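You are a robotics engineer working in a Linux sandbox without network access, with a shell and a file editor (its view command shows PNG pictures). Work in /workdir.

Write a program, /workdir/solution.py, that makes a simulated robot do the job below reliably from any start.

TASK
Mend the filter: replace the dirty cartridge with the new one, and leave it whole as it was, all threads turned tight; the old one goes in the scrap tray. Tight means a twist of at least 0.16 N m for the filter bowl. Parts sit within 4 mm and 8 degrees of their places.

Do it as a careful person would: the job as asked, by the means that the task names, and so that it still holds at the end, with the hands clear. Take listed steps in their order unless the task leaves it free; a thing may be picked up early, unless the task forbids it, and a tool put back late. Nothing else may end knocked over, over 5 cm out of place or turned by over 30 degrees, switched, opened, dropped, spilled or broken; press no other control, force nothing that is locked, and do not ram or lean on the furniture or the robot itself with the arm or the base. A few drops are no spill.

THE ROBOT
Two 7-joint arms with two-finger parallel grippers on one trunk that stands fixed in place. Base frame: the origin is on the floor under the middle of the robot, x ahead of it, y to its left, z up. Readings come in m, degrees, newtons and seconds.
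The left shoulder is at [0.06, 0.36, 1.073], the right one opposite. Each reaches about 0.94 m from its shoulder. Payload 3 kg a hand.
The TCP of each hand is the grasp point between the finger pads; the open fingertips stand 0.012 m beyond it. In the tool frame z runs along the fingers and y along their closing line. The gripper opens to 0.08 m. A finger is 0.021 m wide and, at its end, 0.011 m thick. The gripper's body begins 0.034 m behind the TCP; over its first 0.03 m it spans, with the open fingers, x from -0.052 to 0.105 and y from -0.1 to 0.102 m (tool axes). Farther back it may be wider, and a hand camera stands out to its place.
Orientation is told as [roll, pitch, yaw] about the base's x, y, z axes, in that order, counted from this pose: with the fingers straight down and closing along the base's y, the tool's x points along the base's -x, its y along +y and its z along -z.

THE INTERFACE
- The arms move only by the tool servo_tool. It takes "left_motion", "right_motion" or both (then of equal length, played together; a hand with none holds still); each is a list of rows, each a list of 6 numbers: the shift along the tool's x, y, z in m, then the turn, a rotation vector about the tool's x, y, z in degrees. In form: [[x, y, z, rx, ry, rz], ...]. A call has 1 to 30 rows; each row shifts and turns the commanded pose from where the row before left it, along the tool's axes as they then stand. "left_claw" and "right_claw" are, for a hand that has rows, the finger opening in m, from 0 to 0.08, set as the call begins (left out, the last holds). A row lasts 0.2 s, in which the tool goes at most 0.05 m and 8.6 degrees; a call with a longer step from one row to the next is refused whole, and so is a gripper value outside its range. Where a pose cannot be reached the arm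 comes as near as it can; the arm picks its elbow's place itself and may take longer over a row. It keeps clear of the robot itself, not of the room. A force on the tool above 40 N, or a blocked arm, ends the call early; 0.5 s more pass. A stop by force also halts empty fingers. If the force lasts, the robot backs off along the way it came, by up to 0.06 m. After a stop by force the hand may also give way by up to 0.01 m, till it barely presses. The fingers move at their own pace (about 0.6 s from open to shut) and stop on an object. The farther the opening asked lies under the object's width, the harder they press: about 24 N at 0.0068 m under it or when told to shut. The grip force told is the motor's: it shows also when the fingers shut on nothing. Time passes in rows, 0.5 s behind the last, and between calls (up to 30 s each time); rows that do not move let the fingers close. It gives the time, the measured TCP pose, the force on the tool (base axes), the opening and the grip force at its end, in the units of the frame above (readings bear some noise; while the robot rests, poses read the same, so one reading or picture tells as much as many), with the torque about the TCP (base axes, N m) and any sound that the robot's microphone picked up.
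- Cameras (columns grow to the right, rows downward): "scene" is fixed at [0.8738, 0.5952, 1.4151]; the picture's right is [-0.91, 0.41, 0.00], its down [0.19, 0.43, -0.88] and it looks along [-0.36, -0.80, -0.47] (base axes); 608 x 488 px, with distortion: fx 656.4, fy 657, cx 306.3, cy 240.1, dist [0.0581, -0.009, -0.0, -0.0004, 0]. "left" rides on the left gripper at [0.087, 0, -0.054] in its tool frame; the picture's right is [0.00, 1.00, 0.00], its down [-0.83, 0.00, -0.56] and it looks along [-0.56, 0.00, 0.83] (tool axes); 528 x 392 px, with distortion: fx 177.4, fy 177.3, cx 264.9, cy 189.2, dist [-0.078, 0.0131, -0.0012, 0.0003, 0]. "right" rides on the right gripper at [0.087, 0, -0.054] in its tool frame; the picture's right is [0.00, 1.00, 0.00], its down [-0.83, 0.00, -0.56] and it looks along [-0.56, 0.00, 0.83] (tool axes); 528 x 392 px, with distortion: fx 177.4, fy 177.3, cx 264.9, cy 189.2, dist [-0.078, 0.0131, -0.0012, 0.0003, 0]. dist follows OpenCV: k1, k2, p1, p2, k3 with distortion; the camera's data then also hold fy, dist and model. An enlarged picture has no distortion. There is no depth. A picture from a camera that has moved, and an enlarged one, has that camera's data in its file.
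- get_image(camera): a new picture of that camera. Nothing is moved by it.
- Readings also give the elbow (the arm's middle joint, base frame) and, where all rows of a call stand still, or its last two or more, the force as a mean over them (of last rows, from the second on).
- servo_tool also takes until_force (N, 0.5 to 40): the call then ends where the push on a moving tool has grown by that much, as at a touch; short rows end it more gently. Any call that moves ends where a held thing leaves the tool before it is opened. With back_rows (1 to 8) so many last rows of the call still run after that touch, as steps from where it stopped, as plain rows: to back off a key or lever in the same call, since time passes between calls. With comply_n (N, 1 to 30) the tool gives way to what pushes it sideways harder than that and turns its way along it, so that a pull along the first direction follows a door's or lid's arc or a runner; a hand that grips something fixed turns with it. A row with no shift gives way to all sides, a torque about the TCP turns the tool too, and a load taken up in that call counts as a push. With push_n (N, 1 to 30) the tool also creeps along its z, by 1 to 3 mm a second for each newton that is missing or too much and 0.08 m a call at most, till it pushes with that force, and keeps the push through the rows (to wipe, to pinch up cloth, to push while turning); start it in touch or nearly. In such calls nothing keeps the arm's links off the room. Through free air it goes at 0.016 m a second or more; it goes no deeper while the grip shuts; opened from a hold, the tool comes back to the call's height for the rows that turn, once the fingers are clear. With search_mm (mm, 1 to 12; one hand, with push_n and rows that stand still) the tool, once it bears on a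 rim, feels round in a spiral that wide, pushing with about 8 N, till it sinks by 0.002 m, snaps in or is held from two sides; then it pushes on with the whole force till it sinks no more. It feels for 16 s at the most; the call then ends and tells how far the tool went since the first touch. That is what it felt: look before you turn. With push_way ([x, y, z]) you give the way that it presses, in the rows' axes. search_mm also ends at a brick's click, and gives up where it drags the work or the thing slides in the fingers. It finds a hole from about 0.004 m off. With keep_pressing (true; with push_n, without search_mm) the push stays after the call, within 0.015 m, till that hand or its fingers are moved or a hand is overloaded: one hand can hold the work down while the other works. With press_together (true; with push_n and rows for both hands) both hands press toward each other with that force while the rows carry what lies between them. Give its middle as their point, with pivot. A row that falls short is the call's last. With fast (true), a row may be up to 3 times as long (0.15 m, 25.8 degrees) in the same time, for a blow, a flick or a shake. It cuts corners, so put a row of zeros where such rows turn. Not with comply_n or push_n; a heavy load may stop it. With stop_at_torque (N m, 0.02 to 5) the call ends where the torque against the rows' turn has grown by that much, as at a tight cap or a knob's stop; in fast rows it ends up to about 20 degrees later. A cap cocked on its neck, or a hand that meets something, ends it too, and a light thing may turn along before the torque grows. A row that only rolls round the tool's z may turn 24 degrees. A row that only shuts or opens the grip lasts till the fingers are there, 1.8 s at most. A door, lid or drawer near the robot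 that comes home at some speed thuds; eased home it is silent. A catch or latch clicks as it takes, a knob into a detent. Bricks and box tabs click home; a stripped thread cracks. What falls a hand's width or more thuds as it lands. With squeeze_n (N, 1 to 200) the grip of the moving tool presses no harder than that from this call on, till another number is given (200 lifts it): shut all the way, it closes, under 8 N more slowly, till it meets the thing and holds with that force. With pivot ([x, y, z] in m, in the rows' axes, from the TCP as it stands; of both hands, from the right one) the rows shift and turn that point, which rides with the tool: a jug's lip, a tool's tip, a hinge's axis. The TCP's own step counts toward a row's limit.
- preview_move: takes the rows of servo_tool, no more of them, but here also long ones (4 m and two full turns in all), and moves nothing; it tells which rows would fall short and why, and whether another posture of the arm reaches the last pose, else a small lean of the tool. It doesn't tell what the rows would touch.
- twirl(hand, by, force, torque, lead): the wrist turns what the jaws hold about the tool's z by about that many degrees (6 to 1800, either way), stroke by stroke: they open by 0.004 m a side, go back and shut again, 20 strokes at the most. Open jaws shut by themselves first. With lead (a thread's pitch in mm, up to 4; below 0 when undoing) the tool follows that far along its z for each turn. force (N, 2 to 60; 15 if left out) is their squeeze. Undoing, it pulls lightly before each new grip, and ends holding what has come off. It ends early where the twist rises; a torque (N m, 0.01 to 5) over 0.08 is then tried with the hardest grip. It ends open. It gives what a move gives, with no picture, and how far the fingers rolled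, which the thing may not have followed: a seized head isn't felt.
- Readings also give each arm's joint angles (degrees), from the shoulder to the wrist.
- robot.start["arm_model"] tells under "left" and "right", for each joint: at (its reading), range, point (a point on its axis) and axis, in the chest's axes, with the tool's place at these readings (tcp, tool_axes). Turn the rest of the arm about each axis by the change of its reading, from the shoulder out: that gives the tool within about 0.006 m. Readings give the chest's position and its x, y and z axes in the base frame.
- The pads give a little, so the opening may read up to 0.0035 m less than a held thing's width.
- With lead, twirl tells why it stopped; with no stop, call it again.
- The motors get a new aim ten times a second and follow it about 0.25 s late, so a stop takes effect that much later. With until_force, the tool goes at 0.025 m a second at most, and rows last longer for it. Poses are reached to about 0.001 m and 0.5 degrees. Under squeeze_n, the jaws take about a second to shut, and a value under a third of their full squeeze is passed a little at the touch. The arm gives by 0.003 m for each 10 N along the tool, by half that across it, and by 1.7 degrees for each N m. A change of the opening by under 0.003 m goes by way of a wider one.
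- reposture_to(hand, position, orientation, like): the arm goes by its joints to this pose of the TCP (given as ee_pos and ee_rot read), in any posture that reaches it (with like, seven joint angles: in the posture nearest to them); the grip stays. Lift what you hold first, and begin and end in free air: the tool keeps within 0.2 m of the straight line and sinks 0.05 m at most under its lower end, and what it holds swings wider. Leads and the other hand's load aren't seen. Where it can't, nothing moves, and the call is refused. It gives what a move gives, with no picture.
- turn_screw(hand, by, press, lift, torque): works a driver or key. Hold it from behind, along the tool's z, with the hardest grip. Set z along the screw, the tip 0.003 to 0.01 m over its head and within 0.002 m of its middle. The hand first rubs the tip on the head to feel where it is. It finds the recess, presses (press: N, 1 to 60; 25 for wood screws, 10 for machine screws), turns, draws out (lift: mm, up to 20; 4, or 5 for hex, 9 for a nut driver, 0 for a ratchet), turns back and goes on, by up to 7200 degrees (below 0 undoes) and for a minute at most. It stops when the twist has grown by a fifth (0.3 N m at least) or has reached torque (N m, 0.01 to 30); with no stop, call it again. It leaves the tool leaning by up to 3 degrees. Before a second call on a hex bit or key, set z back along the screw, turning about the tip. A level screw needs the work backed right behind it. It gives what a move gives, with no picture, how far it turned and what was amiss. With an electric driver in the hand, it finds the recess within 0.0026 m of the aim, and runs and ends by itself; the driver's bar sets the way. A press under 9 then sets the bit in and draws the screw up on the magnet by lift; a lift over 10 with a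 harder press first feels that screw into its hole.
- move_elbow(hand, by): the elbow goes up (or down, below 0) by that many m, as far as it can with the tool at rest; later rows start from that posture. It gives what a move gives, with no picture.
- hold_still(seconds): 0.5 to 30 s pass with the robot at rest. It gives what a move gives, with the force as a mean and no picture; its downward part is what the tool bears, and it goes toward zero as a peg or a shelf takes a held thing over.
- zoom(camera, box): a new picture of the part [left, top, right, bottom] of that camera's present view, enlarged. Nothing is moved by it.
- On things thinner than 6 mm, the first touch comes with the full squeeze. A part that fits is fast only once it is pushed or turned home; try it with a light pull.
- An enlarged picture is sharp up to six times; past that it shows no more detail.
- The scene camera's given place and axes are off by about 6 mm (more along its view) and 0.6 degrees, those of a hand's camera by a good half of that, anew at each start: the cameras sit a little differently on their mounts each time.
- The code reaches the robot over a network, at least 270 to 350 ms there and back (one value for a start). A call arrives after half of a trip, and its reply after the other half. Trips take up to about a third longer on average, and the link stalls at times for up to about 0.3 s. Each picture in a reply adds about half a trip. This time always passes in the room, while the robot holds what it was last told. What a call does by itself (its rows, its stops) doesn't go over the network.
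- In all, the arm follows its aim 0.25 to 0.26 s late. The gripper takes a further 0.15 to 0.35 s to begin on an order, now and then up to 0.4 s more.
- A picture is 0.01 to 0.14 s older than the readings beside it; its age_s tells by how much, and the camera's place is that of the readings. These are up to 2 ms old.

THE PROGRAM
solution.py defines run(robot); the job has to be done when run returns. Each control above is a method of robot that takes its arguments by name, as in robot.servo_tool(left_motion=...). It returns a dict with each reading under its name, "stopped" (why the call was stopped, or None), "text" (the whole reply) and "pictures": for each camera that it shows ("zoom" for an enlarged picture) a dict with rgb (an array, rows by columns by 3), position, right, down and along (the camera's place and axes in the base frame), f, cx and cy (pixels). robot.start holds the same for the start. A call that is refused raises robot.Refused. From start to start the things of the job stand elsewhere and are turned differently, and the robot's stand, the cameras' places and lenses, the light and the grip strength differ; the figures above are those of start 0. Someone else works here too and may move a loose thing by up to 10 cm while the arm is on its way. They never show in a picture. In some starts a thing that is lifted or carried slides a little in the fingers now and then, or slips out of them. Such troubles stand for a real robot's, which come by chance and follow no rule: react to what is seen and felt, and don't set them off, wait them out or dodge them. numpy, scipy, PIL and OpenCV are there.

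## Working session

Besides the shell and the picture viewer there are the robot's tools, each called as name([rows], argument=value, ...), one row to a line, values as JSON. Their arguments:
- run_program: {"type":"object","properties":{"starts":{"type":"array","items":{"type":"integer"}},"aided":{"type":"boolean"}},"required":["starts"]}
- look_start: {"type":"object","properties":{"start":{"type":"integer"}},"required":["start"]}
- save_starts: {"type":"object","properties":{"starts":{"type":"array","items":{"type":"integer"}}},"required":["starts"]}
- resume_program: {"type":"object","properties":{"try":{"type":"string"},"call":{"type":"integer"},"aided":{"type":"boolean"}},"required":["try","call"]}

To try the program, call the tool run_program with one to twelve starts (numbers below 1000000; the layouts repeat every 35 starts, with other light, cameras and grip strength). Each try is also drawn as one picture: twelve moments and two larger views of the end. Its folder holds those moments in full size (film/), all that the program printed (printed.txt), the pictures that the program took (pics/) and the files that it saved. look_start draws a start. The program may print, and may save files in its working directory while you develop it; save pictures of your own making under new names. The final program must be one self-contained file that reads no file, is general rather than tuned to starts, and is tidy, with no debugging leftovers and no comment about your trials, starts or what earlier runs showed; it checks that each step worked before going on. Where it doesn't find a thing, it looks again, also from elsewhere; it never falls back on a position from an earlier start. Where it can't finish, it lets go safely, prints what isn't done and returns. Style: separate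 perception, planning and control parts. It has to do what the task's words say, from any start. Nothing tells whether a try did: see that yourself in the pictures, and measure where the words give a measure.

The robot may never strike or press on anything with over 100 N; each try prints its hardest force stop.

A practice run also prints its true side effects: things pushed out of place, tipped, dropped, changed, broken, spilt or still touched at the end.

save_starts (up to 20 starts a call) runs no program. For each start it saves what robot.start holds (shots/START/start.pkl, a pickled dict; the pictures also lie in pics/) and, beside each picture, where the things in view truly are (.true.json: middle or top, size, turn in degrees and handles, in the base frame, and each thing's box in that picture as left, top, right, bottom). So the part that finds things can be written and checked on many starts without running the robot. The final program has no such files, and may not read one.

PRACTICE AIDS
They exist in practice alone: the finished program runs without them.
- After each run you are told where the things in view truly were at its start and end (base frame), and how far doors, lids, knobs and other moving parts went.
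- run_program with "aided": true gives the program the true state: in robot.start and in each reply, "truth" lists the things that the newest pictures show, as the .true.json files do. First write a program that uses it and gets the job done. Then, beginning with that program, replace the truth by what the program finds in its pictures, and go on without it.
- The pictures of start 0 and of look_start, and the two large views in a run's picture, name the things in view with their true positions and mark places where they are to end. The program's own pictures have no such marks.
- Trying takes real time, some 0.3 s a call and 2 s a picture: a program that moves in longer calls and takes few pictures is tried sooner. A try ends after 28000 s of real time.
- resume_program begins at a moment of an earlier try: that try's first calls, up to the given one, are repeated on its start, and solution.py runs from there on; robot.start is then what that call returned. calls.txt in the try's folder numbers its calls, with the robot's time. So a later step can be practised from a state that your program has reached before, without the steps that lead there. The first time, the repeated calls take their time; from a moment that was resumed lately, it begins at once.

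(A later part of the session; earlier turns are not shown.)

```bash
cd /workdir && ls && cat mk.sh && cat cfg.py && cat drop.py && cat dbg.py && wc -l src/*.py
```

```text
cfg.py
data.py
dbg.py
dims.py
drop.py
e1.py
e2.py
e3.py
e4.py
e5.py
e6.py
e7.py
e8.py
fd.py
fr.py
fs.py
fv.py
fv2.py
lib0.py
mk.sh
mont.py
pics
runs
see.py
shots
sol.py
solution.py
src
start0
summ.py
t_creep.py
t_fing.py
t_tray.py
top.py
tv.py
v
#!/bin/sh
cd /workdir
cat src/*.py > sol.py
cat sol.py "$@" > solution.py
python -m pyflakes sol.py 2>/dev/null; python -c "import solution" ; rm -f log.txt

SALT=1;LIFTS=[0,0,1,2,2,3,3];MAXLEAN=35

# ---------------- practice harness: drop the carried part on purpose
class _Drop:
    def __init__(s,job):
        st=job.robot.start;s.rng=np.random.default_rng([int(abs(st['left_ee_pos'][0])*1e4),int(abs(st['right_ee_pos'][1])*1e4),int(st['pictures']['scene']['rgb'][:9,:9].sum()),SALT])
        s.lift=int(s.rng.choice(LIFTS));s.n=0;s.done=False
_ji2=Job.__init__
def _ji3(s,r): _ji2(s,r);s._d=_Drop(s)
Job.__init__=_ji3
_tv=Job.travel
def _travel(s,target,opening=None):
    d=s._d
    if s.held and not d.done and s.held is [s.bowl,s.old,s.new,s.bowl][d.lift] and (d.lift!=3 or s.is_seated(s.new)):
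        d.done=True;s.rise(target);h=s.arm.pose;u=d.rng.choice([0,1,d.rng.random(),d.rng.random()])
        pos=h.position+u*(at_height(target.position,h.position[2])-h.position)
        lean=d.rng.uniform(4,MAXLEAN)*unit(outward(s.arm.side,pos)*d.rng.uniform(-0.3,1)+heading(np.array(d.rng.uniform(0,360)))*0.8)
        hand=HandPose(pos+0.01*UP,h.yaw,lean)
        if not s.arm.can_follow([hand]): hand=leant_to_reach(s.arm.side,pos,h.yaw)
        s.arm.move(hand);_log('DROP',s.held.name,_f(hand),u)
        s.arm.least_opening=None;s.arm.play(STILL*4,0.08);s.arm.play(STILL,0.0)
        raise Setback('dropped on purpose')
    return _tv(s,target,opening)
Job.travel=_travel


# ---------------- debugging wrapper
import builtins, time, functools, pickle
_LOG=open('log.txt','w');_T={};_CLK=[0,0];_DATA=[]
def _log(*a): builtins.print(f'[{_CLK[1]} {_CLK[0]:.0f}]',*a,file=_LOG,flush=True)
def print(*a): _log('PRINT',*a); builtins.print(*a)
def _f(x):
    if isinstance(x,Pose): return f'P({(x.centre*1000).round(1)} tilt {x.tilt:.1f} hd {bearing(x.axis):.0f} s {x.support:.2f})'
    if isinstance(x,HandPose): return f'H({(x.position*1000).round(1)} yaw {x.yaw:.0f} lean {x.lean[:2].round(1)})'
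    if isinstance(x,Shape): return 'CART' if x is CARTRIDGE else 'BOWL' if x is BOWL else 'FULL' if x is FILLED_BOWL else 'FILT'
    if isinstance(x,Option): return f'O({x.handicap:.1f} {_f(x.hand)} {x.opening:.3f})'
    if isinstance(x,Part): return x.name
    if isinstance(x,Tray): return f'Tray({x.centre.round(3)} {x.half.round(3)} {x.whole})'
    if isinstance(x,np.ndarray): return str(x.round(4)) if x.size<10 else 'arr'
    if isinstance(x,(list,tuple)): return '['+(','.join(_f(y) for y in x) if len(x)<5 else f'..{len(x)}')+']'
    if isinstance(x,(float,np.floating)): return f'{x:.4f}'
    if isinstance(x,(int,str,bool,np.bool_)) or x is None: return str(x)
    return type(x).__name__
def _tr():
    return ' '.join(f"{n[:6]}{np.round(np.array(_T[n]['centre'])*1000).astype(int)}t{_T[n]['tilt']}y{_T[n]['yaw']:.0f}" for n in ('filter bowl','dirty cartridge','cartridge') if n in _T)
def _wrap(owner,name,pre=False,truth=False):
    fn=getattr(owner,name) if owner else globals()[name]
    @functools.wraps(fn)
    def w(*a,**k):
        args=' '.join(_f(x) for x in (a[1:] if owner else a))
        if pre:_log('>>',name,args,_tr() if truth else '')
        r=fn(*a,**k)
        if not pre:_log('  ',name,args,'->',_f(r),_tr() if truth else '', (_f(a[0].pose)+f' op {a[0].opening}') if owner is Arm else '')
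        return r
    if owner:setattr(owner,name,w)
    else:globals()[name]=w
for _n in 'move_aside take_off_bowl scrap_old seat_new put_on_bowl tighten_bowl review make_safe calibrate put_aside'.split(): _wrap(Job,_n,True,True)
for _n in 'choose lower_onto_filter search'.split(): _wrap(Job,_n)
for _n in 'settle feel pull_free close_on screw steady_twist'.split(): _wrap(Arm,_n)
_wrap(None,'match_near',truth=True)
for _n in 'find_tray pleats_are_brown'.split(): _wrap(None,_n)
_cs=camera_shift
def camera_shift(s):
    r=_cs(s);_log('   camera_shift',_f(r));return r
_wrap(Scene,'free_spots')
class _Spy:
    def __init__(s,r): s._r=r;s.start=r.start;s.Refused=r.Refused;s._note(r.start)
    def _note(s,r):
        _CLK[0]=r.get('clock',_CLK[0])
        for t in r.get('truth',[]):
            if 'centre' in t:_T[t['name']]=t
    def __getattr__(s,n):
        def f(**k):
            r=getattr(s._r,n)(**k);_CLK[1]+=1;s._note(r)
            e=[l for l in r['text'].split('\n') if l and not l.startswith(('left_','right_','chest','clock')) and 'allow' not in l and 'as much as was asked' not in l and 'has an f' not in l and 'every row is in' not in l]
            if e and n not in('zoom','get_image'):_log('     TEXT',n,str(e)[:260])
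            return r
        return f
_mn=match_near
def match_near(view,shape,expected,reach):
    r=_mn(view,shape,expected,reach)
    _DATA.append(dict(call=_CLK[1],pic=view._pic,eye=view.eye,shape=_f(shape),expected=(expected.centre,expected.axis),reach=reach,result=r and (r.centre,r.axis,r.support),truth={k:dict(v) for k,v in _T.items()}))
    return r
_vi=View.__init__
def _vinit(s,picture,eye): _vi(s,picture,eye);s._pic=picture
View.__init__=_vinit
_cv=Camera._view
def _cview(s,reply,key):
    v=_cv(s,reply,key);d=length(v.eye-s._carrier()[1]@s.shift-v._pic['position'])
    if d>0.0035:_log('     CREEP',round(d*1000,1))
    return v
Camera._view=_cview
_run=run;_JOB=[]
_ji=Job.__init__
def _jinit(s,r): _ji(s,r);_JOB.append(s)
Job.__init__=_jinit
def run(robot):
    try: _run(_Spy(robot))
    finally:
        _log('END',_tr());pickle.dump(_DATA,open('fits.pkl','wb'))
        if _JOB and _JOB[0].table:
            t=_JOB[0].table;_log('hose',t.hose_bearing());pickle.dump(t.__dict__,open('table.pkl','wb'));cv2.imwrite('tablemap.png',cv2.resize((t.bare*150+t.seen*80).astype(np.uint8)[::-1,::-1],None,fx=3,fy=3,interpolation=0))
   81 src/a_head.py
  400 src/b_see.py
  308 src/c_plan.py
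  101 src/d_ctl.py
  501 src/e_job.py
 1391 total
```

```bash
cd /workdir && cat src/a_head.py src/c_plan.py
```

```text
"""Replace the filter's dirty cartridge with the new one.

The file has four parts: perception (pictures to poses), planning (poses to hand poses),
control (hand poses to robot calls) and the job, which strings them together and checks each step.
Lengths are in metres, angles in degrees, and places are in the robot's base frame.
"""
from collections import namedtuple
from dataclasses import dataclass, replace
from functools import cached_property
from heapq import heappop, heappush
from itertools import islice, product

import cv2
import numpy as np
from scipy import ndimage
from scipy.spatial.transform import Rotation

UP = np.array([0.0, 0.0, 1.0])
CORNERS = np.array(list(product((-1, 1), repeat=3)))


def dot(a, b):
    return np.sum(a * b, axis=-1)


def length(v):
    return np.linalg.norm(v, axis=-1)


def unit(v):
    return v / np.maximum(length(v), 1e-9)[..., None]


def apart(a, b):
    """Distance between places as seen from above."""
    return length((np.asarray(a) - b)[..., :2])


def at_height(place, z):
    return np.array([place[0], place[1], z])


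def heading(degrees):
    """Level unit vectors at the given angles from the base's x."""
    angle = np.radians(degrees)
    return np.stack([np.cos(angle), np.sin(angle), np.zeros_like(angle)], axis=-1)


def bearing(v):
    return np.degrees(np.arctan2(v[1], v[0]))


def wrap(degrees):
    return (degrees + 180) % 360 - 180


def turn(vector):
    """The matrix of a rotation vector."""
    return Rotation.from_rotvec(vector, degrees=True).as_matrix()


def swing(a, b):
    """The rotation vector of the shortest turn from one direction to another."""
    normal = np.cross(a, b)
    return unit(normal) * np.degrees(np.arctan2(length(normal), a @ b))


def lattice(middle, reach, step):
    """Evenly spaced points in a box about a middle, indexed by x, y and z."""
    ticks = [np.arange(-round(half / step), round(half / step) + 1) * step for half in reach]
    return middle + np.stack(np.meshgrid(*ticks, indexing="ij"), axis=-1)


class Setback(Exception):
    """A step didn't work out. The job looks again and goes on from what it sees."""


class Failure(Exception):
    """The job can't go on."""


# ======================================================================================
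# Planning
# ======================================================================================

TOOL_DOWN = np.diag([-1.0, 1.0, -1.0])
SHOULDERS = {"left": np.array([0.06, 0.36, 1.073]), "right": np.array([0.06, -0.36, 1.073])}
WRIST_BACK, WRIST_ASIDE = 0.207, 0.088   # from the TCP to the wrist: along the tool, and across it
ARM_SPAN = 0.705                         # from the shoulder to the wrist, a little short of straight
YAW_SPAN = 135                           # the roll that the last joint has to spare either way
MOST_LEAN = 50
WIDEST = 0.08                            # opening of the fingers
TRAVEL_HEIGHT = 0.135                    # of the TCP over the table, about
MARGIN = 0.020                           # kept under a carried part, which may slide in the fingers
ROCKING = 22                             # let go this far from resting, a part rocks into place

# The tilts at which a part may be let go, each with its handicap.
STANDING = {0: 0, ROCKING / 2: 2, ROCKING: 4}
LYING = {90 + sign * tilt: handicap for tilt, handicap in STANDING.items() for sign in (1, -1)}
RATHER_STANDING = {**STANDING, **{tilt: 30 + handicap for tilt, handicap in LYING.items()}, 180: 60}

# A way to take a part or to put it down.
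Option = namedtuple("Option", "handicap hand opening")


@dataclass(frozen=True)
class HandPose:
    """A place of the TCP, the yaw of the upright hand, and a level rotation vector that then leans it."""
    position: np.ndarray
    yaw: float
    lean: np.ndarray

    @cached_property
    def axes(self):
        return turn(self.lean) @ turn(self.yaw * UP) @ TOOL_DOWN

    def at(self, z):
        return replace(self, position=at_height(self.position, z))

    def shifted(self, by):
        return replace(self, position=self.position + by)

    def backed(self, by):
        return self.shifted(-by * self.axes[:, 2])

    def to_tool(self, pose):
        return replace(pose, centre=(pose.centre - self.position) @ self.axes, axis=pose.axis @ self.axes)

    def to_base(self, pose):
        return replace(pose, centre=self.position + self.axes @ pose.centre, axis=self.axes @ pose.axis)


def upright(position, yaw):
    return HandPose(position, yaw, np.zeros(3))


def middle_yaw(side, position):
    """The yaw at which the last joint is in the middle of its range."""
    return bearing(position - SHOULDERS[side]) + (45 if side == "right" else -45)


def hand_pose(side, position, axes):
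    lean, middle = swing(-UP, axes[:, 2]), middle_yaw(side, position)
    return HandPose(position, middle + wrap(bearing(-turn(-lean) @ axes[:, 0]) - middle), lean)


def is_usable(side, hand):
    return abs(hand.yaw - middle_yaw(side, hand.position)) <= YAW_SPAN and length(hand.lean) <= MOST_LEAN


def rows_between(start, end, step, angle):
    """Rows for servo_tool that lead straight from one hand pose to another."""
    turning = abs(end.yaw - start.yaw) + length(end.lean - start.lean)
    count = int(np.ceil(max(length(end.position - start.position) / step, turning / angle, 1)))
    poses = [HandPose(start.position + share * (end.position - start.position),
                      start.yaw + share * (end.yaw - start.yaw), start.lean + share * (end.lean - start.lean))
             for share in np.linspace(0, 1, count + 1)]
    return [[*map(float, (after.position - before.position) @ before.axes),
             *map(float, Rotation.from_matrix(before.axes.T @ after.axes).as_rotvec(degrees=True))]
            for before, after in zip(poses, poses[1:])]


def rows_through(poses, step, angle):
    return [row for start, end in zip(poses, poses[1:]) for row in rows_between(start, end, step, angle)]


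def wrist_place(side, hand):
    along = hand.axes[:, 2]
    back = hand.position - WRIST_BACK * along
    return back + WRIST_ASIDE * unit(np.cross(along, np.cross(SHOULDERS[side] - back, along)))


def stretch(side, hand):
    """How much farther the wrist is from the shoulder than it should go; below 0 is in easy reach."""
    return length(wrist_place(side, hand) - SHOULDERS[side]) - ARM_SPAN


def outward(side, position):
    """The rotation vector, per degree, that points the fingers away from the shoulder."""
    return unit(np.cross(position - SHOULDERS[side], UP))


def leant_to_reach(side, position, yaw):
    """The hand at a place, with the least outward lean that gets it there."""
    hands = [HandPose(position, yaw, angle * outward(side, position)) for angle in range(0, 31, 3)]
    return next((hand for hand in hands if stretch(side, hand) <= 0), hands[-1])


def choose_side(places):
    """The arm that has to stretch least to get to all of the places."""
    return min(SHOULDERS, key=lambda side: max(stretch(side, upright(place, 0)) for place in places))


def hand_boxes(opening):
    """Low and high corners, in tool axes, of the two fingertips, their roots, the body and its neck."""
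    jaw = opening / 2
    return np.array([[[-0.0105, jaw, -0.008], [0.0105, jaw + 0.015, 0.012]],
                     [[-0.0105, -jaw - 0.015, -0.008], [0.0105, -jaw, 0.012]],
                     [[-0.012, jaw, -0.034], [0.012, jaw + 0.027, -0.008]],
                     [[-0.012, -jaw - 0.027, -0.034], [0.012, -jaw, -0.008]],
                     [[-0.052, -0.102, -0.10], [0.105, 0.102, -0.034]],
                     [[-0.065, -0.065, -0.27], [0.065, 0.065, -0.10]]])


def overhang(hand, opening, load=None):
    """How far below the TCP the hand reaches, with its load: a shape and its pose in tool axes."""
    boxes, rise = hand_boxes(opening), hand.axes[2]
    lowest = np.minimum(boxes[:, 0] * rise, boxes[:, 1] * rise).sum(axis=1).min()
    if load:
        part = hand.to_base(load[1])
        lowest = min(lowest, part.centre[2] - part.extent(load[0])[2] - hand.position[2])
    return -lowest


def cylinder_points(pose, radius, size):
    ring = heading(np.arange(0, 360, 20))[:, :2] @ np.linalg.svd(pose.axis[None])[2][1:]
    disc = np.vstack([radius * ring, radius / 2 * ring[::2]])
    return (pose.centre + np.linspace(-size / 2, size / 2, 7)[:, None, None] * pose.axis + disc).reshape(-1, 3)


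def filter_points(foot, hose_bearing):
    """Points on top of the filter's block, hoses, tabs, neck and peg."""
    tops = [lattice(height * UP, (along, across, 0), 0.006).reshape(-1, 3)
            for along, across, height in ((0.030, 0.030, 0.030), (0.066, 0.006, 0.023), (0.012, 0.048, 0.007))]
    return foot + np.vstack([np.vstack(tops) @ turn(hose_bearing * UP).T,
                             cylinder_points(Pose(0.034 * UP, UP), 0.022, 0.008)[-27:],
                             cylinder_points(Pose(PEG_HEIGHT / 2 * UP, UP), 0.007, PEG_HEIGHT)[::2]])


def tray_points(tray):
    along = np.linspace(-1, 1, 17)
    edges = [np.stack([along, np.full_like(along, end)], axis=1) for end in (-1, 1)]
    rim = np.vstack(edges + [edge[:, ::-1] for edge in edges]) * tray.half @ tray.axes
    return tray.centre + rim + (TRAY_HEIGHT - TRAY_FLOOR) * UP


def in_tray(tray, pose):
    if not (tray and pose):
        return False
    offset = pose.centre - tray.centre
    return bool(np.all(abs(tray.axes @ offset) < tray.half - 0.01) and offset[2] < 0.035)


class Scene:
    """What an arm has to keep clear of: the table, the known things on it and the clutter about them."""

    def __init__(self, side, table, things, tray, failed):
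        """`things` are shapes with their poses; `failed` are hand poses that didn't work out."""
        self.side, self.table, self.tray, self.failed = side, table, tray, failed
        solids = [cylinder_points(pose, shape.radius, shape.length) for shape, pose in things]
        solids += [filter_points(table.foot, table.hose_bearing())] + ([tray_points(tray)] if tray else [])
        self.solids = np.vstack(solids)
        clutter = table.clutter()
        self.clutter = clutter[(apart(clutter, table.foot) > 0.075) & ~self.over_tray(clutter)]

    def over_tray(self, places):
        if not self.tray:
            return np.zeros(len(places), bool)
        return np.all(abs((places - self.tray.centre) @ self.tray.axes.T) < self.tray.half + 0.015, axis=1)

    def ceiling(self):
        return self.solids[:, 2].max()

    def cost(self, hand, opening):
        """How unwelcome a hand pose is, by what it comes close to; infinite where it can't be."""
        floor = self.table.foot[2]
        stretched = max(stretch(self.side, hand), stretch(self.side, hand.at(floor + TRAVEL_HEIGHT)), 0)
        if hand.position[2] - overhang(hand, opening) < floor + 0.002 or stretched > 0.012:
            return np.inf
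        boxes = hand_boxes(opening)

        def gaps(points):
            local = ((points - hand.position) @ hand.axes)[:, None]
            return length(np.maximum(np.maximum(boxes[:, 0] - local, local - boxes[:, 1]), 0))

        distance = apart(self.clutter, hand.position)
        clutter = self.clutter[(distance > CARTRIDGE.radius + 0.008) & (distance < 0.25)]
        fingers = np.sum(gaps(clutter + 0.02 * UP)[:, :2] < 0.006)
        body = np.sum(gaps(clutter + 0.075 * UP)[:, 4:] < 0.005)
        solids = gaps(np.vstack([self.solids, self.solids - 0.012 * UP])).min(axis=1)
        low_wrist = max(floor + 0.15 - wrist_place(self.side, hand)[2], 0)
        failures = sum(apart(hand.position, other.position) < 0.02 and np.trace(hand.axes.T @ other.axes) > 2.7
                       for other in self.failed)
        return (30 * max(1 - solids.min() / 0.012, 0) ** 3 + 5 * np.sqrt(np.sum(solids == 0))
                + 0.5 * fingers + 0.02 * body + 200 * low_wrist + 300 * stretched + 15 * failures)

    def ranked(self, options, yaw):
        """Yields the possible options, best first; among equals, those closest to a yaw."""
        queue = sorted((option.handicap + 0.1 * length(option.hand.lean) + 0.01 * abs(option.hand.yaw - yaw),
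                        False, index) for index, option in enumerate(options))
        while queue:
            cost, complete, index = heappop(queue)
            if complete:
                yield options[index]
            elif np.isfinite(more := self.cost(options[index].hand, options[index].opening)):
                heappush(queue, (cost + more, True, index))

    def free_spots(self, near, count=4):
        """Roomy places on the table in easy reach, well away from the filter and not far from a place."""
        cells, room = self.table.cells[::2, ::2].reshape(-1, 3), self.table.room()[::2, ::2].ravel()
        cells, room = cells[room > 0.03], room[room > 0.03]
        room = np.minimum(room, apart(cells[:, None], self.solids[::3]).min(axis=1))
        cost = (5 * np.maximum(0.075 - room, 0) + 5 * np.maximum(0.125 - apart(cells, self.table.foot), 0)
                + apart(cells, near))
        cost[(room < 0.035) | self.over_tray(cells)] = np.inf
        spots = []
        for spot in cells[np.argsort(cost)[:np.isfinite(cost).sum()]]:
            if (len(spots) < count and all(apart(spot, other) > 0.04 for other in spots)
                    and stretch(self.side, upright(spot + TRAVEL_HEIGHT * UP, 0)) <= 0):
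                spots.append(spot)
        return spots


def grip_on(shape, hand, pose):
    """A part's pose in tool axes. A cartridge's top is whichever end is nearer to the palm."""
    grip = hand.to_tool(pose)
    return replace(grip, axis=-grip.axis) if shape is CARTRIDGE and grip.axis[2] > 0 else grip


def width_in(shape, grip):
    """The part's size between the fingers."""
    return shape.length if abs(grip.axis[1]) > 0.7 else 2 * shape.radius


def opening_for(shape, grip):
    return width_in(shape, grip) + 0.018


def hand_for(shape, grip, spot, yaw, tilt=0.0):
    """The hand pose that rests a held part on a spot at a tilt."""
    righting = swing(upright(spot, yaw).axes @ grip.axis, UP)
    hand = HandPose(np.zeros(3), yaw, righting - tilt * unit(righting))
    part = hand.to_base(grip)
    return hand.shifted(spot + part.extent(shape)[2] * UP - part.centre)


def can_put_down(shape, grip, tilt):
    """Whether the hand stays off the table when it rests a held part on it at a tilt."""
    hand = hand_for(shape, grip, np.zeros(3), 0, tilt)
    return length(hand.lean) <= MOST_LEAN - 4 and hand.position[2] > overhang(hand, opening_for(shape, grip)) + 0.004


def resting_axis(pose):
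    """A part's axis, made truly upright or level where it is nearly so."""
    if abs(pose.axis[2]) > 0.975:
        return np.sign(pose.axis[2]) * UP
    return unit(pose.axis * [1, 1, 0]) if abs(pose.axis[2]) < 0.15 else pose.axis


def grasps(side, shape, pose, to_stand):
    """Ways to take a part across its axis, or a cartridge by its ends. With `to_stand`, those come
    first from which the part can be put down a quarter turn nearer to upright."""
    pose = replace(pose, axis=resting_axis(pose))
    level = unit(np.cross(pose.axis, UP + [1e-6, 0, 0]))
    holds = [(turn(angle * pose.axis) @ level, (-0.012, -0.005, 0.005, 0.012)) for angle in range(0, 360, 15)]
    holds += [(end * pose.axis, (0.0,)) for end in (1, -1) if shape is CARTRIDGE]
    next_tilt = ROCKING + (90 if pose.tilt > 135 else 0)
    options = []
    for (closing, offsets), lean in product(holds, (0, 6, -6, 14, -14, 22, -22, 32, -32, 42, -42)):
        if abs(closing[2]) > 0.52:
            continue
        along = turn(lean * closing) @ unit(closing[2] * closing - UP)
        hand = hand_pose(side, pose.centre, np.column_stack([np.cross(closing, along), closing, along]))
        if not is_usable(side, hand):
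            continue
        central = grip_on(shape, hand, pose)
        for offset, back in product(offsets, (0, 0.004, 0.008)):
            grip = replace(central, centre=back * UP - offset * central.axis)
            if grip.extent(shape)[2] - grip.centre[2] > 0.031:
                continue
            handicap = 400 * abs(offset - 0.005) + 600 * back + 4 * abs(grip.axis[1])
            if to_stand and pose.tilt > ROCKING and not can_put_down(shape, grip, next_tilt):
                handicap += 20
            options.append(Option(handicap, hand.shifted(-hand.axes @ grip.centre), opening_for(shape, grip)))
    return options


def placements(side, shape, grip, spots, first_yaw, tilts):
    """Ways to put a held part down. A lying part is best left with its top toward the arm."""
    options = []
    for (rank, spot), yaw, tilt in product(enumerate(spots), first_yaw + np.arange(-270, 271, 15), tilts):
        if abs(yaw - middle_yaw(side, spot)) <= YAW_SPAN:
            hand = hand_for(shape, grip, spot, yaw, tilt)
            away = (hand.axes @ grip.axis) @ unit((spot - SHOULDERS[side]) * [1, 1, 0]) if tilt in LYING else -1
            if length(hand.lean) <= MOST_LEAN:
                options.append(Option(tilts[tilt] + 0.5 * rank + 3 * (1 + away), hand, opening_for(shape, grip)))
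    return options
```

```bash
cd /workdir && cat src/d_ctl.py src/e_job.py
```

```text
# ======================================================================================
# Control
# ======================================================================================

STILL = [[0.0] * 6]
MOST_ROWS = 30


class Arm:
    """One arm with its gripper. Moves start from the measured pose."""

    def __init__(self, robot, side):
        self.robot, self.side = robot, side
        self.least_opening = None   # below this, the fingers have lost what they held
        self.read(robot.start)

    def read(self, reply):
        self.position = np.array(reply[self.side + "_ee_pos"], float)
        self.axes = Rotation.from_euler("xyz", reply[self.side + "_ee_rot"], degrees=True).as_matrix() @ TOOL_DOWN
        self.opening = reply[self.side + "_opening"]
        self.twist = reply[self.side + "_ft_torque"][2]
        self.pose = hand_pose(self.side, self.position, self.axes)

    def play(self, rows, opening=None, **options):
        """Runs rows, and tells whether a stop that was asked for cut them short."""
        for first in range(0, len(rows), MOST_ROWS):
            call = {self.side + "_motion": rows[first:first + MOST_ROWS], **options}
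            if opening is not None:
                call[self.side + "_claw"] = opening
            reply = self.robot.servo_tool(**call)
            self.read(reply)
            if self.least_opening and self.opening < self.least_opening:
                self.least_opening = None
                raise Setback("the part slipped out of the fingers")
            if reply["stopped"]:
                if "asked" not in reply["stopped"]:
                    raise Setback(reply["stopped"])
                return True
        return False

    def can_follow(self, waypoints):
        rows = rows_through([self.pose, *waypoints], 0.5, 45)
        try:
            return "fall short" not in self.robot.preview_move(**{self.side + "_motion": rows})["text"]
        except self.robot.Refused:
            return False

    def move(self, target, opening=None):
        step = 0.02 if self.least_opening else 0.035
        self.play(rows_between(self.pose, target, step, 8), opening)
        if length(self.position - target.position) > 0.015:
            raise Setback("the arm fell short of its aim")

    def settle(self, target):
        """Moves to a pose and trims what the joints' friction leaves over."""
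        self.move(target)
        for _ in range(3):
            miss = target.position - self.position
            if length(miss[:2]) < 0.0006 and abs(miss[2]) < 0.0015:
                return
            self.move(self.pose.shifted(0.7 * miss))

    def feel(self, waypoints, force, step=0.003):
        """Moves gently through poses, and tells whether a touch stopped it."""
        return self.play(rows_through([self.pose, *waypoints], step, 8), until_force=force)

    def feel_down(self, depth, force, step=0.003):
        return self.feel([self.pose.shifted(-depth * UP)], force, step)

    def pull_free(self):
        """Pulls lightly at the held part and tells whether it follows; if not, eases off again."""
        start = self.pose
        if not self.feel([start.shifted(0.008 * UP)], 6, 0.002) and self.position[2] > start.position[2] + 0.004:
            return True
        self.move(start)
        return False

    def open(self, opening):
        self.least_opening = None
        self.play(STILL, opening)

    def close_on(self, width):
        self.play(STILL, 0.0)
        if abs(self.opening + 0.002 - width) > 0.005:
            raise Setback("the fingers didn't close on the part")
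        self.least_opening = width / 2

    def screw(self, degrees, pitch, **options):
        """Rolls the hand clockwise, as seen from behind it, along a thread."""
        count = int(np.ceil(abs(degrees) / 8))
        return self.play([[0, 0, pitch * degrees / 360 / count, 0, 0, degrees / count]] * count, **options)

    def steady_twist(self):
        """The torque about the vertical, as the mean of a few readings."""
        readings = []
        for _ in range(4):
            self.read(self.robot.hold_still(seconds=0.5))
            readings.append(self.twist)
        return np.mean(readings)


# ======================================================================================
# The job
# ======================================================================================

PITCH = 0.002        # of the bowl's thread
THREAD = 720         # from where it takes hold to tight
STROKE = 185         # one turn of the wrist
MOST_STROKES = 8
TIGHT_TWIST = 0.24   # N m; half as much again as the task asks
MOST_STEPS = 30
APPROACH = 0.035     # the last part of the way to a grasp, which goes along the fingers


@dataclass(eq=False)
class Part:
    name: str
    shape: Shape
    pose: Pose = None   # where it was last seen; None if it can't be found


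class Job:
    def __init__(self, robot):
        self.robot = robot
        self.arms = {side: Arm(robot, side) for side in SHOULDERS}
        self.bowl = Part("bowl", BOWL)
        self.old = Part("dirty cartridge", CARTRIDGE)
        self.new = Part("new cartridge", CARTRIDGE)
        self.arm = self.camera = self.table = self.tray = self.seat = None
        self.held = self.grip = None
        self.thread = "tight"   # or "loose", or "jammed"
        self.screwed = 0        # how far the bowl has been turned on since it was last undone
        self.failed = []        # grasps and placements that ended in a setback

    # ---- what is known

    @property
    def parts(self):
        return self.bowl, self.old, self.new

    @property
    def foot(self):
        return self.seat.centre - SEAT_HEIGHT * UP

    def scene(self, without=None):
        things = [(part.shape, part.pose) for part in self.parts if part.pose and part not in (without, self.held)]
        return Scene(self.arm.side, self.table, things, self.tray, self.failed)

    def is_seated(self, part, rise=0.0035):
        """Whether a part is on the filter's axis and at most so much above its place."""
        return bool(part.pose and apart(part.pose.centre, self.seat.centre) < 0.004 and part.pose.tilt < 8
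                    and -0.004 < part.pose.centre[2] - self.seat.centre[2] < rise)

    def bowl_is_on(self):
        return self.is_seated(self.bowl, rise=0.012)

    def is_scrapped(self):
        return in_tray(self.tray, self.old.pose)

    def left_to_do(self):
        if self.seat is None or self.table is None:
            return ["finding the filter, and all that follows"]
        done = {"dirty cartridge into the scrap tray": self.is_scrapped(),
                "new cartridge into the filter": self.is_seated(self.new),
                "bowl on and tight": self.is_seated(self.bowl) and self.thread == "tight"}
        return [name for name, is_done in done.items() if not is_done]

    # ---- looking

    def park(self, arm):
        shoulder = SHOULDERS[arm.side]
        arm.move(upright(shoulder + [0.34, np.sign(shoulder[1]) * 0.09, 0.13], 0))

    def first_looks(self):
        """Yields cameras that may see the work: the fixed one, then each hand's from several places."""
        fixed = Camera(self.robot, "scene")
        yield fixed
        for arm in self.arms.values():
            self.park(arm)
        yield fixed
        for side, arm in self.arms.items():
            camera, shoulder = Camera(self.robot, side, arm), SHOULDERS[side]
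            for ahead, inward in ((0.55, 0.33), (0.42, 0.33), (0.5, 0.1)):
                arm.move(upright(shoulder + [ahead, -np.sign(shoulder[1]) * inward, 0.08], 0))
                yield camera
            self.park(arm)

    def find_filter(self):
        """Finds the closed filter roughly, and the new cartridge if it shows."""
        middle = sum(SHOULDERS.values()) / 2 + [0.6, 0, 0]
        stances = [(UP, lattice(middle - drop * UP, (0.42, 0.5, 0), 0.003)) for drop in np.arange(0.05, 0.36, 0.05)]
        for camera in self.first_looks():
            for guess in camera.guesses(CLOSED_FILTER, [stances]):
                seen = camera.confirm(CLOSED_FILTER, guess, 0.006)
                if seen and seen.tilt < 10:
                    self.camera = camera
                    self.old.pose = self.bowl.pose = self.seat = replace(seen, axis=UP)
                    self.new.pose = self.search(self.new)
                    return
        raise Failure("the filter is nowhere to be seen")

    def choose_arm(self):
        places = [self.foot + 0.2 * UP] + ([self.new.pose.centre] if self.new.pose else [])
        self.arm = self.arms[choose_side(places)]
        for arm in self.arms.values():
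            if arm is not self.arm:
                self.park(arm)
        self.camera = Camera(self.robot, self.arm.side, self.arm)

    def calibrate(self):
        """Looks at the filter from several sides, for its exact place and the hand camera's error."""
        side, sightings = self.arm.side, []
        middle, reach = middle_yaw(side, self.seat.centre), 0.022
        expected = self.seat
        self.arm.move(upright(self.foot + 0.2 * UP, self.arm.pose.yaw))
        for yaw, lean in ((100, 10), (45, 28), (0, 0), (-45, 28), (-90, 0), (-60, 14), (20, 14), (75, 0)):
            hand = HandPose(expected.centre, middle + yaw, lean * outward(side, expected.centre))
            self.arm.move(hand.backed(0.075 if sightings else 0.095))
            seen = self.camera.confirm(CLOSED_FILTER, expected, reach)
            if seen:
                sightings.append((self.arm.axes, seen.centre))
                shift, centre, miss = camera_shift(sightings)
                expected, reach = Pose(centre, UP), 0.014
                if len(sightings) >= 5 and miss < 0.0015:
                    self.camera.shift = shift
                    self.old.pose = self.bowl.pose = self.seat = expected
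                    self.table = TableMap(self.foot)
                    return
                if len(sightings) >= 5:
                    del sightings[np.argmax([length(place + axes @ shift - centre) for axes, place in sightings])]
        raise Failure("the hand's camera doesn't see the filter plainly")

    def overviews(self):
        """Takes the hand to one high viewpoint after another, and maps the table from each."""
        side = self.arm.side
        ahead = middle_yaw(side, self.foot)
        for back, aside, yaw in ((0.10, 0, 0), (0.02, 0, ahead + 100), (0.02, 0, ahead - 100),
                                 (0.02, 0, ahead), (0.2, 0.1, 0), (0.2, -0.1, 0)):
            self.travel(leant_to_reach(side, self.foot + [-back, aside, 0.21], yaw), WIDEST)
            view = self.camera.whole()
            self.table.add(view, self.camera.clear_rows())
            yield view

    def confirm(self, part, expected, reach):
        """The part's pose if it is within reach of the expected one, else None."""
        offset = expected.centre - self.seat.centre
        filled = part is self.bowl and length(offset[:2]) < 0.015 and offset[2] < 0.04
        return self.camera.confirm(FILLED_BOWL if filled else part.shape, expected, reach)

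    def may_rest(self, part, pose):
        """Whether a pose is on the table or not far above it, and not that of another part."""
        bottom = pose.centre[2] - pose.extent(part.shape)[2] - self.foot[2]
        return -0.012 < bottom < 0.09 and not any(
            other is not part and other.shape is part.shape and is_plain(other.pose)
            and length(pose.centre - other.pose.centre) < 0.025 for other in self.parts)

    def search(self, part):
        """Looks for a part anywhere in view, standing or fallen."""
        best = None
        for guess in self.camera.guesses(part.shape, resting_stances(part.shape, self.foot)):
            pose = self.may_rest(part, guess) and self.confirm(part, guess, 0.006)
            if not (pose and self.may_rest(part, pose)):
                continue
            if part is self.bowl:
                other_way = mirrored(BOWL, pose)
                best = best_of(best, pose, self.may_rest(part, other_way) and self.confirm(part, other_way, 0.004))
            elif pleats_are_brown(self.camera.latest, pose) is (part is self.old):
                best = best_of(best, pose)
            if is_plain(best):
                break
        return best

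    def review(self, parts):
        """Looks from on high until the tray and these parts are plainly seen, or no viewpoint is left."""
        expected, tray = {part: part.pose for part in parts}, None
        for part in parts:
            part.pose = None
        for view in self.overviews():
            if not (tray and tray.whole):
                tray = find_tray(view, self.foot) or tray
            for part in parts:
                if expected[part] and not is_plain(part.pose):
                    part.pose = best_of(part.pose, self.confirm(part, expected[part], 0.014))
            for part in parts:
                if not is_plain(part.pose):
                    part.pose = best_of(part.pose, self.search(part))
            if tray and all(is_plain(part.pose) for part in parts):
                break
        self.tray = tray

    def check_grip(self):
        """Measures how the held part sits in the fingers, in which it may have slid down."""
        expected = self.arm.pose.to_base(self.grip)
        if expected.tilt < 30:
            seen = self.confirm(self.held, replace(expected, centre=expected.centre - 0.010 * UP), (0.006, 0.006, 0.016))
            if seen:
                self.grip = grip_on(self.held.shape, self.arm.pose, seen)

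    # ---- moving and handling

    def clear_height(self, *hands):
        """The TCP's height at which the hand and its load pass over everything in these postures."""
        load = self.held and (self.held.shape, self.grip)
        return self.scene().ceiling() + MARGIN + max(overhang(hand, WIDEST, load) for hand in hands)

    def rise(self, target=None):
        """Goes straight up until the way to a target is clear, allowing for a load that has slid."""
        for _ in range(3):
            here = self.arm.pose
            height = self.clear_height(here, target or here)
            if here.position[2] > height - 0.004:
                return
            self.arm.move(here.at(height))
            if self.held:
                self.check_grip()

    def travel(self, target, opening=None):
        """Takes the hand over a pose, or to it if it is high enough."""
        self.rise(target)
        self.arm.move(target.at(max(target.position[2], self.clear_height(self.arm.pose, target))), opening)

    def choose(self, options, without=None):
        """The best option that the arm can travel to."""
        here = self.arm.pose
        for option in islice(self.scene(without).ranked(options, here.yaw), 20):
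            height = self.clear_height(here, option.hand)
            if self.arm.can_follow([here.at(height), option.hand.at(height), option.hand]):
                return option
        raise Setback("no pose of the hand fits there")

    def hover(self, part, to_stand):
        """Brings the open hand over a part, following it if it has moved, and gives the pose to take it in."""
        for _ in range(4):
            expected = part.pose
            grasp = self.choose(grasps(self.arm.side, part.shape, expected, to_stand), without=part)
            self.travel(grasp.hand.backed(APPROACH), grasp.opening)
            part.pose = self.confirm(part, expected, 0.016)
            if not part.pose:
                raise Setback(f"the {part.name} is no longer where it was")
            moved = part.pose.centre - expected.centre
            if abs(resting_axis(part.pose) @ resting_axis(expected)) > 0.995 and length(moved) < 0.006:
                return grasp.hand.shifted(moved)
        raise Setback(f"the {part.name} doesn't keep still")

    def lower_to(self, hand):
        """Lowers the open hand from over a grasp to it, last along the fingers."""
        before = hand.backed(APPROACH)
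        self.arm.settle(before.at(self.arm.position[2]))
        if self.arm.feel([before, hand], force=6, step=0.005):
            raise Setback("the hand met something on its way down")

    def close_on(self, part):
        self.arm.close_on(width_in(part.shape, self.arm.pose.to_tool(part.pose)))
        grip = grip_on(part.shape, self.arm.pose, part.pose)
        self.held, self.grip = part, replace(grip, centre=grip.centre * [1, 0, 1])

    def let_go(self):
        part, self.held = self.held, None
        part.pose = self.arm.pose.to_base(self.grip)
        self.arm.open(opening_for(part.shape, self.grip))

    def pick(self, part, to_stand=True):
        """Goes down to a part, looks that it is between the fingers, and lifts it."""
        hand = self.hover(part, to_stand)
        self.failed.append(hand)
        self.lower_to(hand)
        seen = self.confirm(part, part.pose, 0.008)
        if is_plain(seen) and apart(seen.centre, part.pose.centre) > 0.002:
            hand, part.pose = hand.shifted((seen.centre - part.pose.centre) * [1, 1, 0]), seen
        self.arm.settle(hand)
        self.close_on(part)
        if not self.arm.pull_free():
            raise Setback(f"the {part.name} is stuck")
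        self.failed.pop()
        self.rise()

    def go_over(self, spots, tilts):
        """Carries the held part over the best of some spots, and gives the pose that rests it there."""
        hand = self.choose(placements(self.arm.side, self.held.shape, self.grip, spots, self.arm.pose.yaw, tilts)).hand
        self.travel(hand)
        return hand

    def set_down(self, hand):
        """Lowers the held part from over a placement until it rests, lets go, and looks how it stays."""
        part = self.held
        self.failed.append(hand)
        self.arm.move(hand.shifted(0.03 * UP))
        if not self.arm.feel_down(0.042, force=4):
            raise Setback(f"nothing bore the {part.name}")
        self.failed.pop()
        self.let_go()
        self.rise()
        self.expect(part, part.pose)

    def expect(self, part, pose):
        """Looks whether a part has come to rest as meant, and where it is if not."""
        seen = self.confirm(part, pose, 0.012)
        part.pose = seen or pose
        if not seen or abs(seen.axis @ pose.axis) < 0.99:
            self.review([part])

    def put_aside(self):
        """Puts the held part on a free spot of the table, as upright as the grip allows."""
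        self.set_down(self.go_over(self.scene().free_spots(self.arm.position), RATHER_STANDING))

    def align(self, hand, bottom):
        """Holds the part upright over the filter's axis with its lower end at a height."""
        part, spot = self.held, at_height(self.foot, bottom)
        for _ in range(5):
            self.check_grip()
            pose = self.arm.pose.to_base(self.grip)
            lower_end = pose.centre - part.shape.length / 2 * pose.axis
            if apart(lower_end, spot) < 0.001 and abs(lower_end[2] - bottom) < 0.004 and pose.tilt < 2:
                return
            self.arm.settle(hand_for(part.shape, self.grip, spot, hand.yaw))
        if apart(lower_end, spot) > 0.003:
            raise Setback(f"the {part.name} won't line up with the filter")

    def lower_onto_filter(self, force):
        """Lowers the held part until it rests, and tells how far above its place that is."""
        over = self.arm.pose.to_base(self.grip).centre[2] - self.seat.centre[2]
        if not self.arm.feel_down(over + 0.006, force, step=0.002):
            raise Setback(f"the {self.held.name} didn't come to rest on the filter")
        self.check_grip()
        return self.arm.pose.to_base(self.grip).centre[2] - self.seat.centre[2]

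    def grip_bowl(self, yaw):
        """Takes hold of the bowl where it sits on the neck, ready for a stroke."""
        self.bowl.pose = Pose(at_height(self.foot, self.bowl.pose.centre[2]), UP)
        hand = upright(self.bowl.pose.centre + 0.005 * UP, yaw)
        if length(self.arm.position - hand.position) > 0.005:
            self.travel(hand, WIDEST)
            self.lower_to(hand)
        self.arm.settle(hand)
        self.close_on(self.bowl)

    # ---- the steps

    def take_off_bowl(self):
        start = middle_yaw(self.arm.side, self.foot) - STROKE / 2
        for _ in range(MOST_STROKES):
            self.grip_bowl(start)
            self.thread, self.screwed = "loose", 0
            if self.arm.screw(-STROKE, PITCH, stop_at_torque=0.8):
                raise Failure("the bowl is seized")
            if self.arm.pull_free():
                self.rise()
                self.put_aside()
                return
            self.let_go()
        raise Failure("the bowl doesn't come off")

    def move_aside(self, part):
        """Takes a part that has fallen or is in the way to a free spot, and turns it toward upright."""
        self.pick(part)
        self.put_aside()

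    def scrap_old(self):
        self.pick(self.old, to_stand=False)
        for _ in range(3):
            hand = self.go_over([self.tray.centre], {**STANDING, **LYING})
            expected, self.tray = self.tray, find_tray(self.camera.whole(), self.foot)
            if not self.tray:
                break
            if apart(self.tray.centre, expected.centre) < 0.015:
                self.set_down(hand)
                return
        raise Setback("the tray is no longer where it was")

    def seat_new(self):
        self.pick(self.new)
        hand = self.go_over([self.seat.centre - CARTRIDGE.length / 2 * UP], {0: 0})
        for _ in range(3):
            self.align(hand, self.foot[2] + PEG_HEIGHT + 0.008)
            if self.lower_onto_filter(force=7) < 0.010:
                self.let_go()
                self.rise()
                self.expect(self.new, self.seat)
                return
            self.arm.move(self.arm.pose.shifted(0.015 * UP))
        raise Setback("the new cartridge doesn't go over the peg")

    def put_on_bowl(self):
        self.pick(self.bowl)
        hand = self.go_over([self.seat.centre - BOWL.length / 2 * UP], {0: 0})
        self.align(hand, self.seat.centre[2] + CARTRIDGE.length / 2 + 0.008)
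        for _ in range(3):
            self.align(hand, self.foot[2] + PEG_HEIGHT - 0.004)
            if self.lower_onto_filter(force=5) < 0.0065:
                self.let_go()
                self.rise()
                self.expect(self.bowl, self.bowl.pose)
                self.expect(self.new, self.seat)
                return
            self.arm.move(self.arm.pose.shifted(0.010 * UP))
        raise Setback("the bowl doesn't go over the neck")

    def tighten_bowl(self):
        start = middle_yaw(self.arm.side, self.foot) + STROKE / 2
        for _ in range(MOST_STROKES):
            self.grip_bowl(start)
            snug = self.arm.screw(STROKE, PITCH, stop_at_torque=0.15)
            self.screwed += start - self.arm.pose.yaw
            cocked = snug and self.screwed < THREAD - STROKE
            tight = snug and not cocked and self.draw_up()
            self.let_go()
            if tight or cocked:
                break
        self.thread = "tight" if tight else "jammed"
        self.rise()
        self.expect(self.bowl, self.seat)

    def draw_up(self):
        """Turns the snug bowl on in small steps, and tells whether it got tight."""
        for _ in range(12):
            self.arm.screw(2.5, PITCH)
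            if self.arm.steady_twist() >= TIGHT_TWIST:
                return True
        return False

    # ---- the order of the steps

    def next_step(self):
        """The step that is due by what has been seen, or None if none is."""
        for part in (self.bowl, self.new):
            if not part.pose:
                raise Failure(f"the {part.name} can't be found")
        if self.old.pose and not self.tray:
            raise Failure("the scrap tray can't be found")
        if self.bowl_is_on():
            if not self.is_seated(self.new) or self.thread == "jammed":
                return self.take_off_bowl
        elif (self.bowl.pose.tilt > ROCKING or apart(self.bowl.pose.centre, self.foot) < 0.05
              or in_tray(self.tray, self.bowl.pose)):
            return lambda: self.move_aside(self.bowl)
        if self.old.pose and not self.is_scrapped():
            return self.scrap_old
        if not self.is_seated(self.new):
            return self.seat_new if self.new.pose.tilt <= ROCKING else lambda: self.move_aside(self.new)
        if not self.bowl_is_on():
            return self.put_on_bowl
        return None if self.thread == "tight" else self.tighten_bowl

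    def make_safe(self):
        """Puts down what the hand holds, and takes the hand up out of the way."""
        if self.held and not self.arm.least_opening:
            self.held.pose, self.held = self.arm.pose.to_base(self.grip), None
        if self.held and not self.arm.pull_free():
            self.let_go()
        if self.held:
            self.rise()
            self.put_aside()
        elif self.arm.opening > 0.005:
            self.arm.open(min(self.arm.opening + 0.006, WIDEST))
        self.rise()

    def work(self):
        self.find_filter()
        self.choose_arm()
        self.calibrate()
        self.review([self.new])
        reviewed = False
        for _ in range(MOST_STEPS):
            try:
                step = self.next_step()
                if step:
                    reviewed = False
                    step()
                    continue
                if reviewed:
                    return
                self.review(self.parts)
                reviewed = True
            except Setback as setback:
                print(f"Setback: {setback}.")
                self.recover()
        raise Failure("too many setbacks")

    def recover(self):
        for _ in range(3):
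            try:
                self.make_safe()
                self.review(self.parts)
                return
            except Setback as setback:
                print(f"Setback: {setback}.")
        raise Failure("the hand can't get clear")


def run(robot):
    job = Job(robot)
    try:
        job.work()
    except (Setback, Failure, robot.Refused) as trouble:
        print(f"Stopped: {trouble}.")
        if job.table:
            try:
                job.make_safe()
            except (Setback, robot.Refused) as further:
                print(f"Stopped: {further}.")
    undone = job.left_to_do()
    print("Not done: " + "; ".join(undone) + "." if undone else "The filter is mended.")
```

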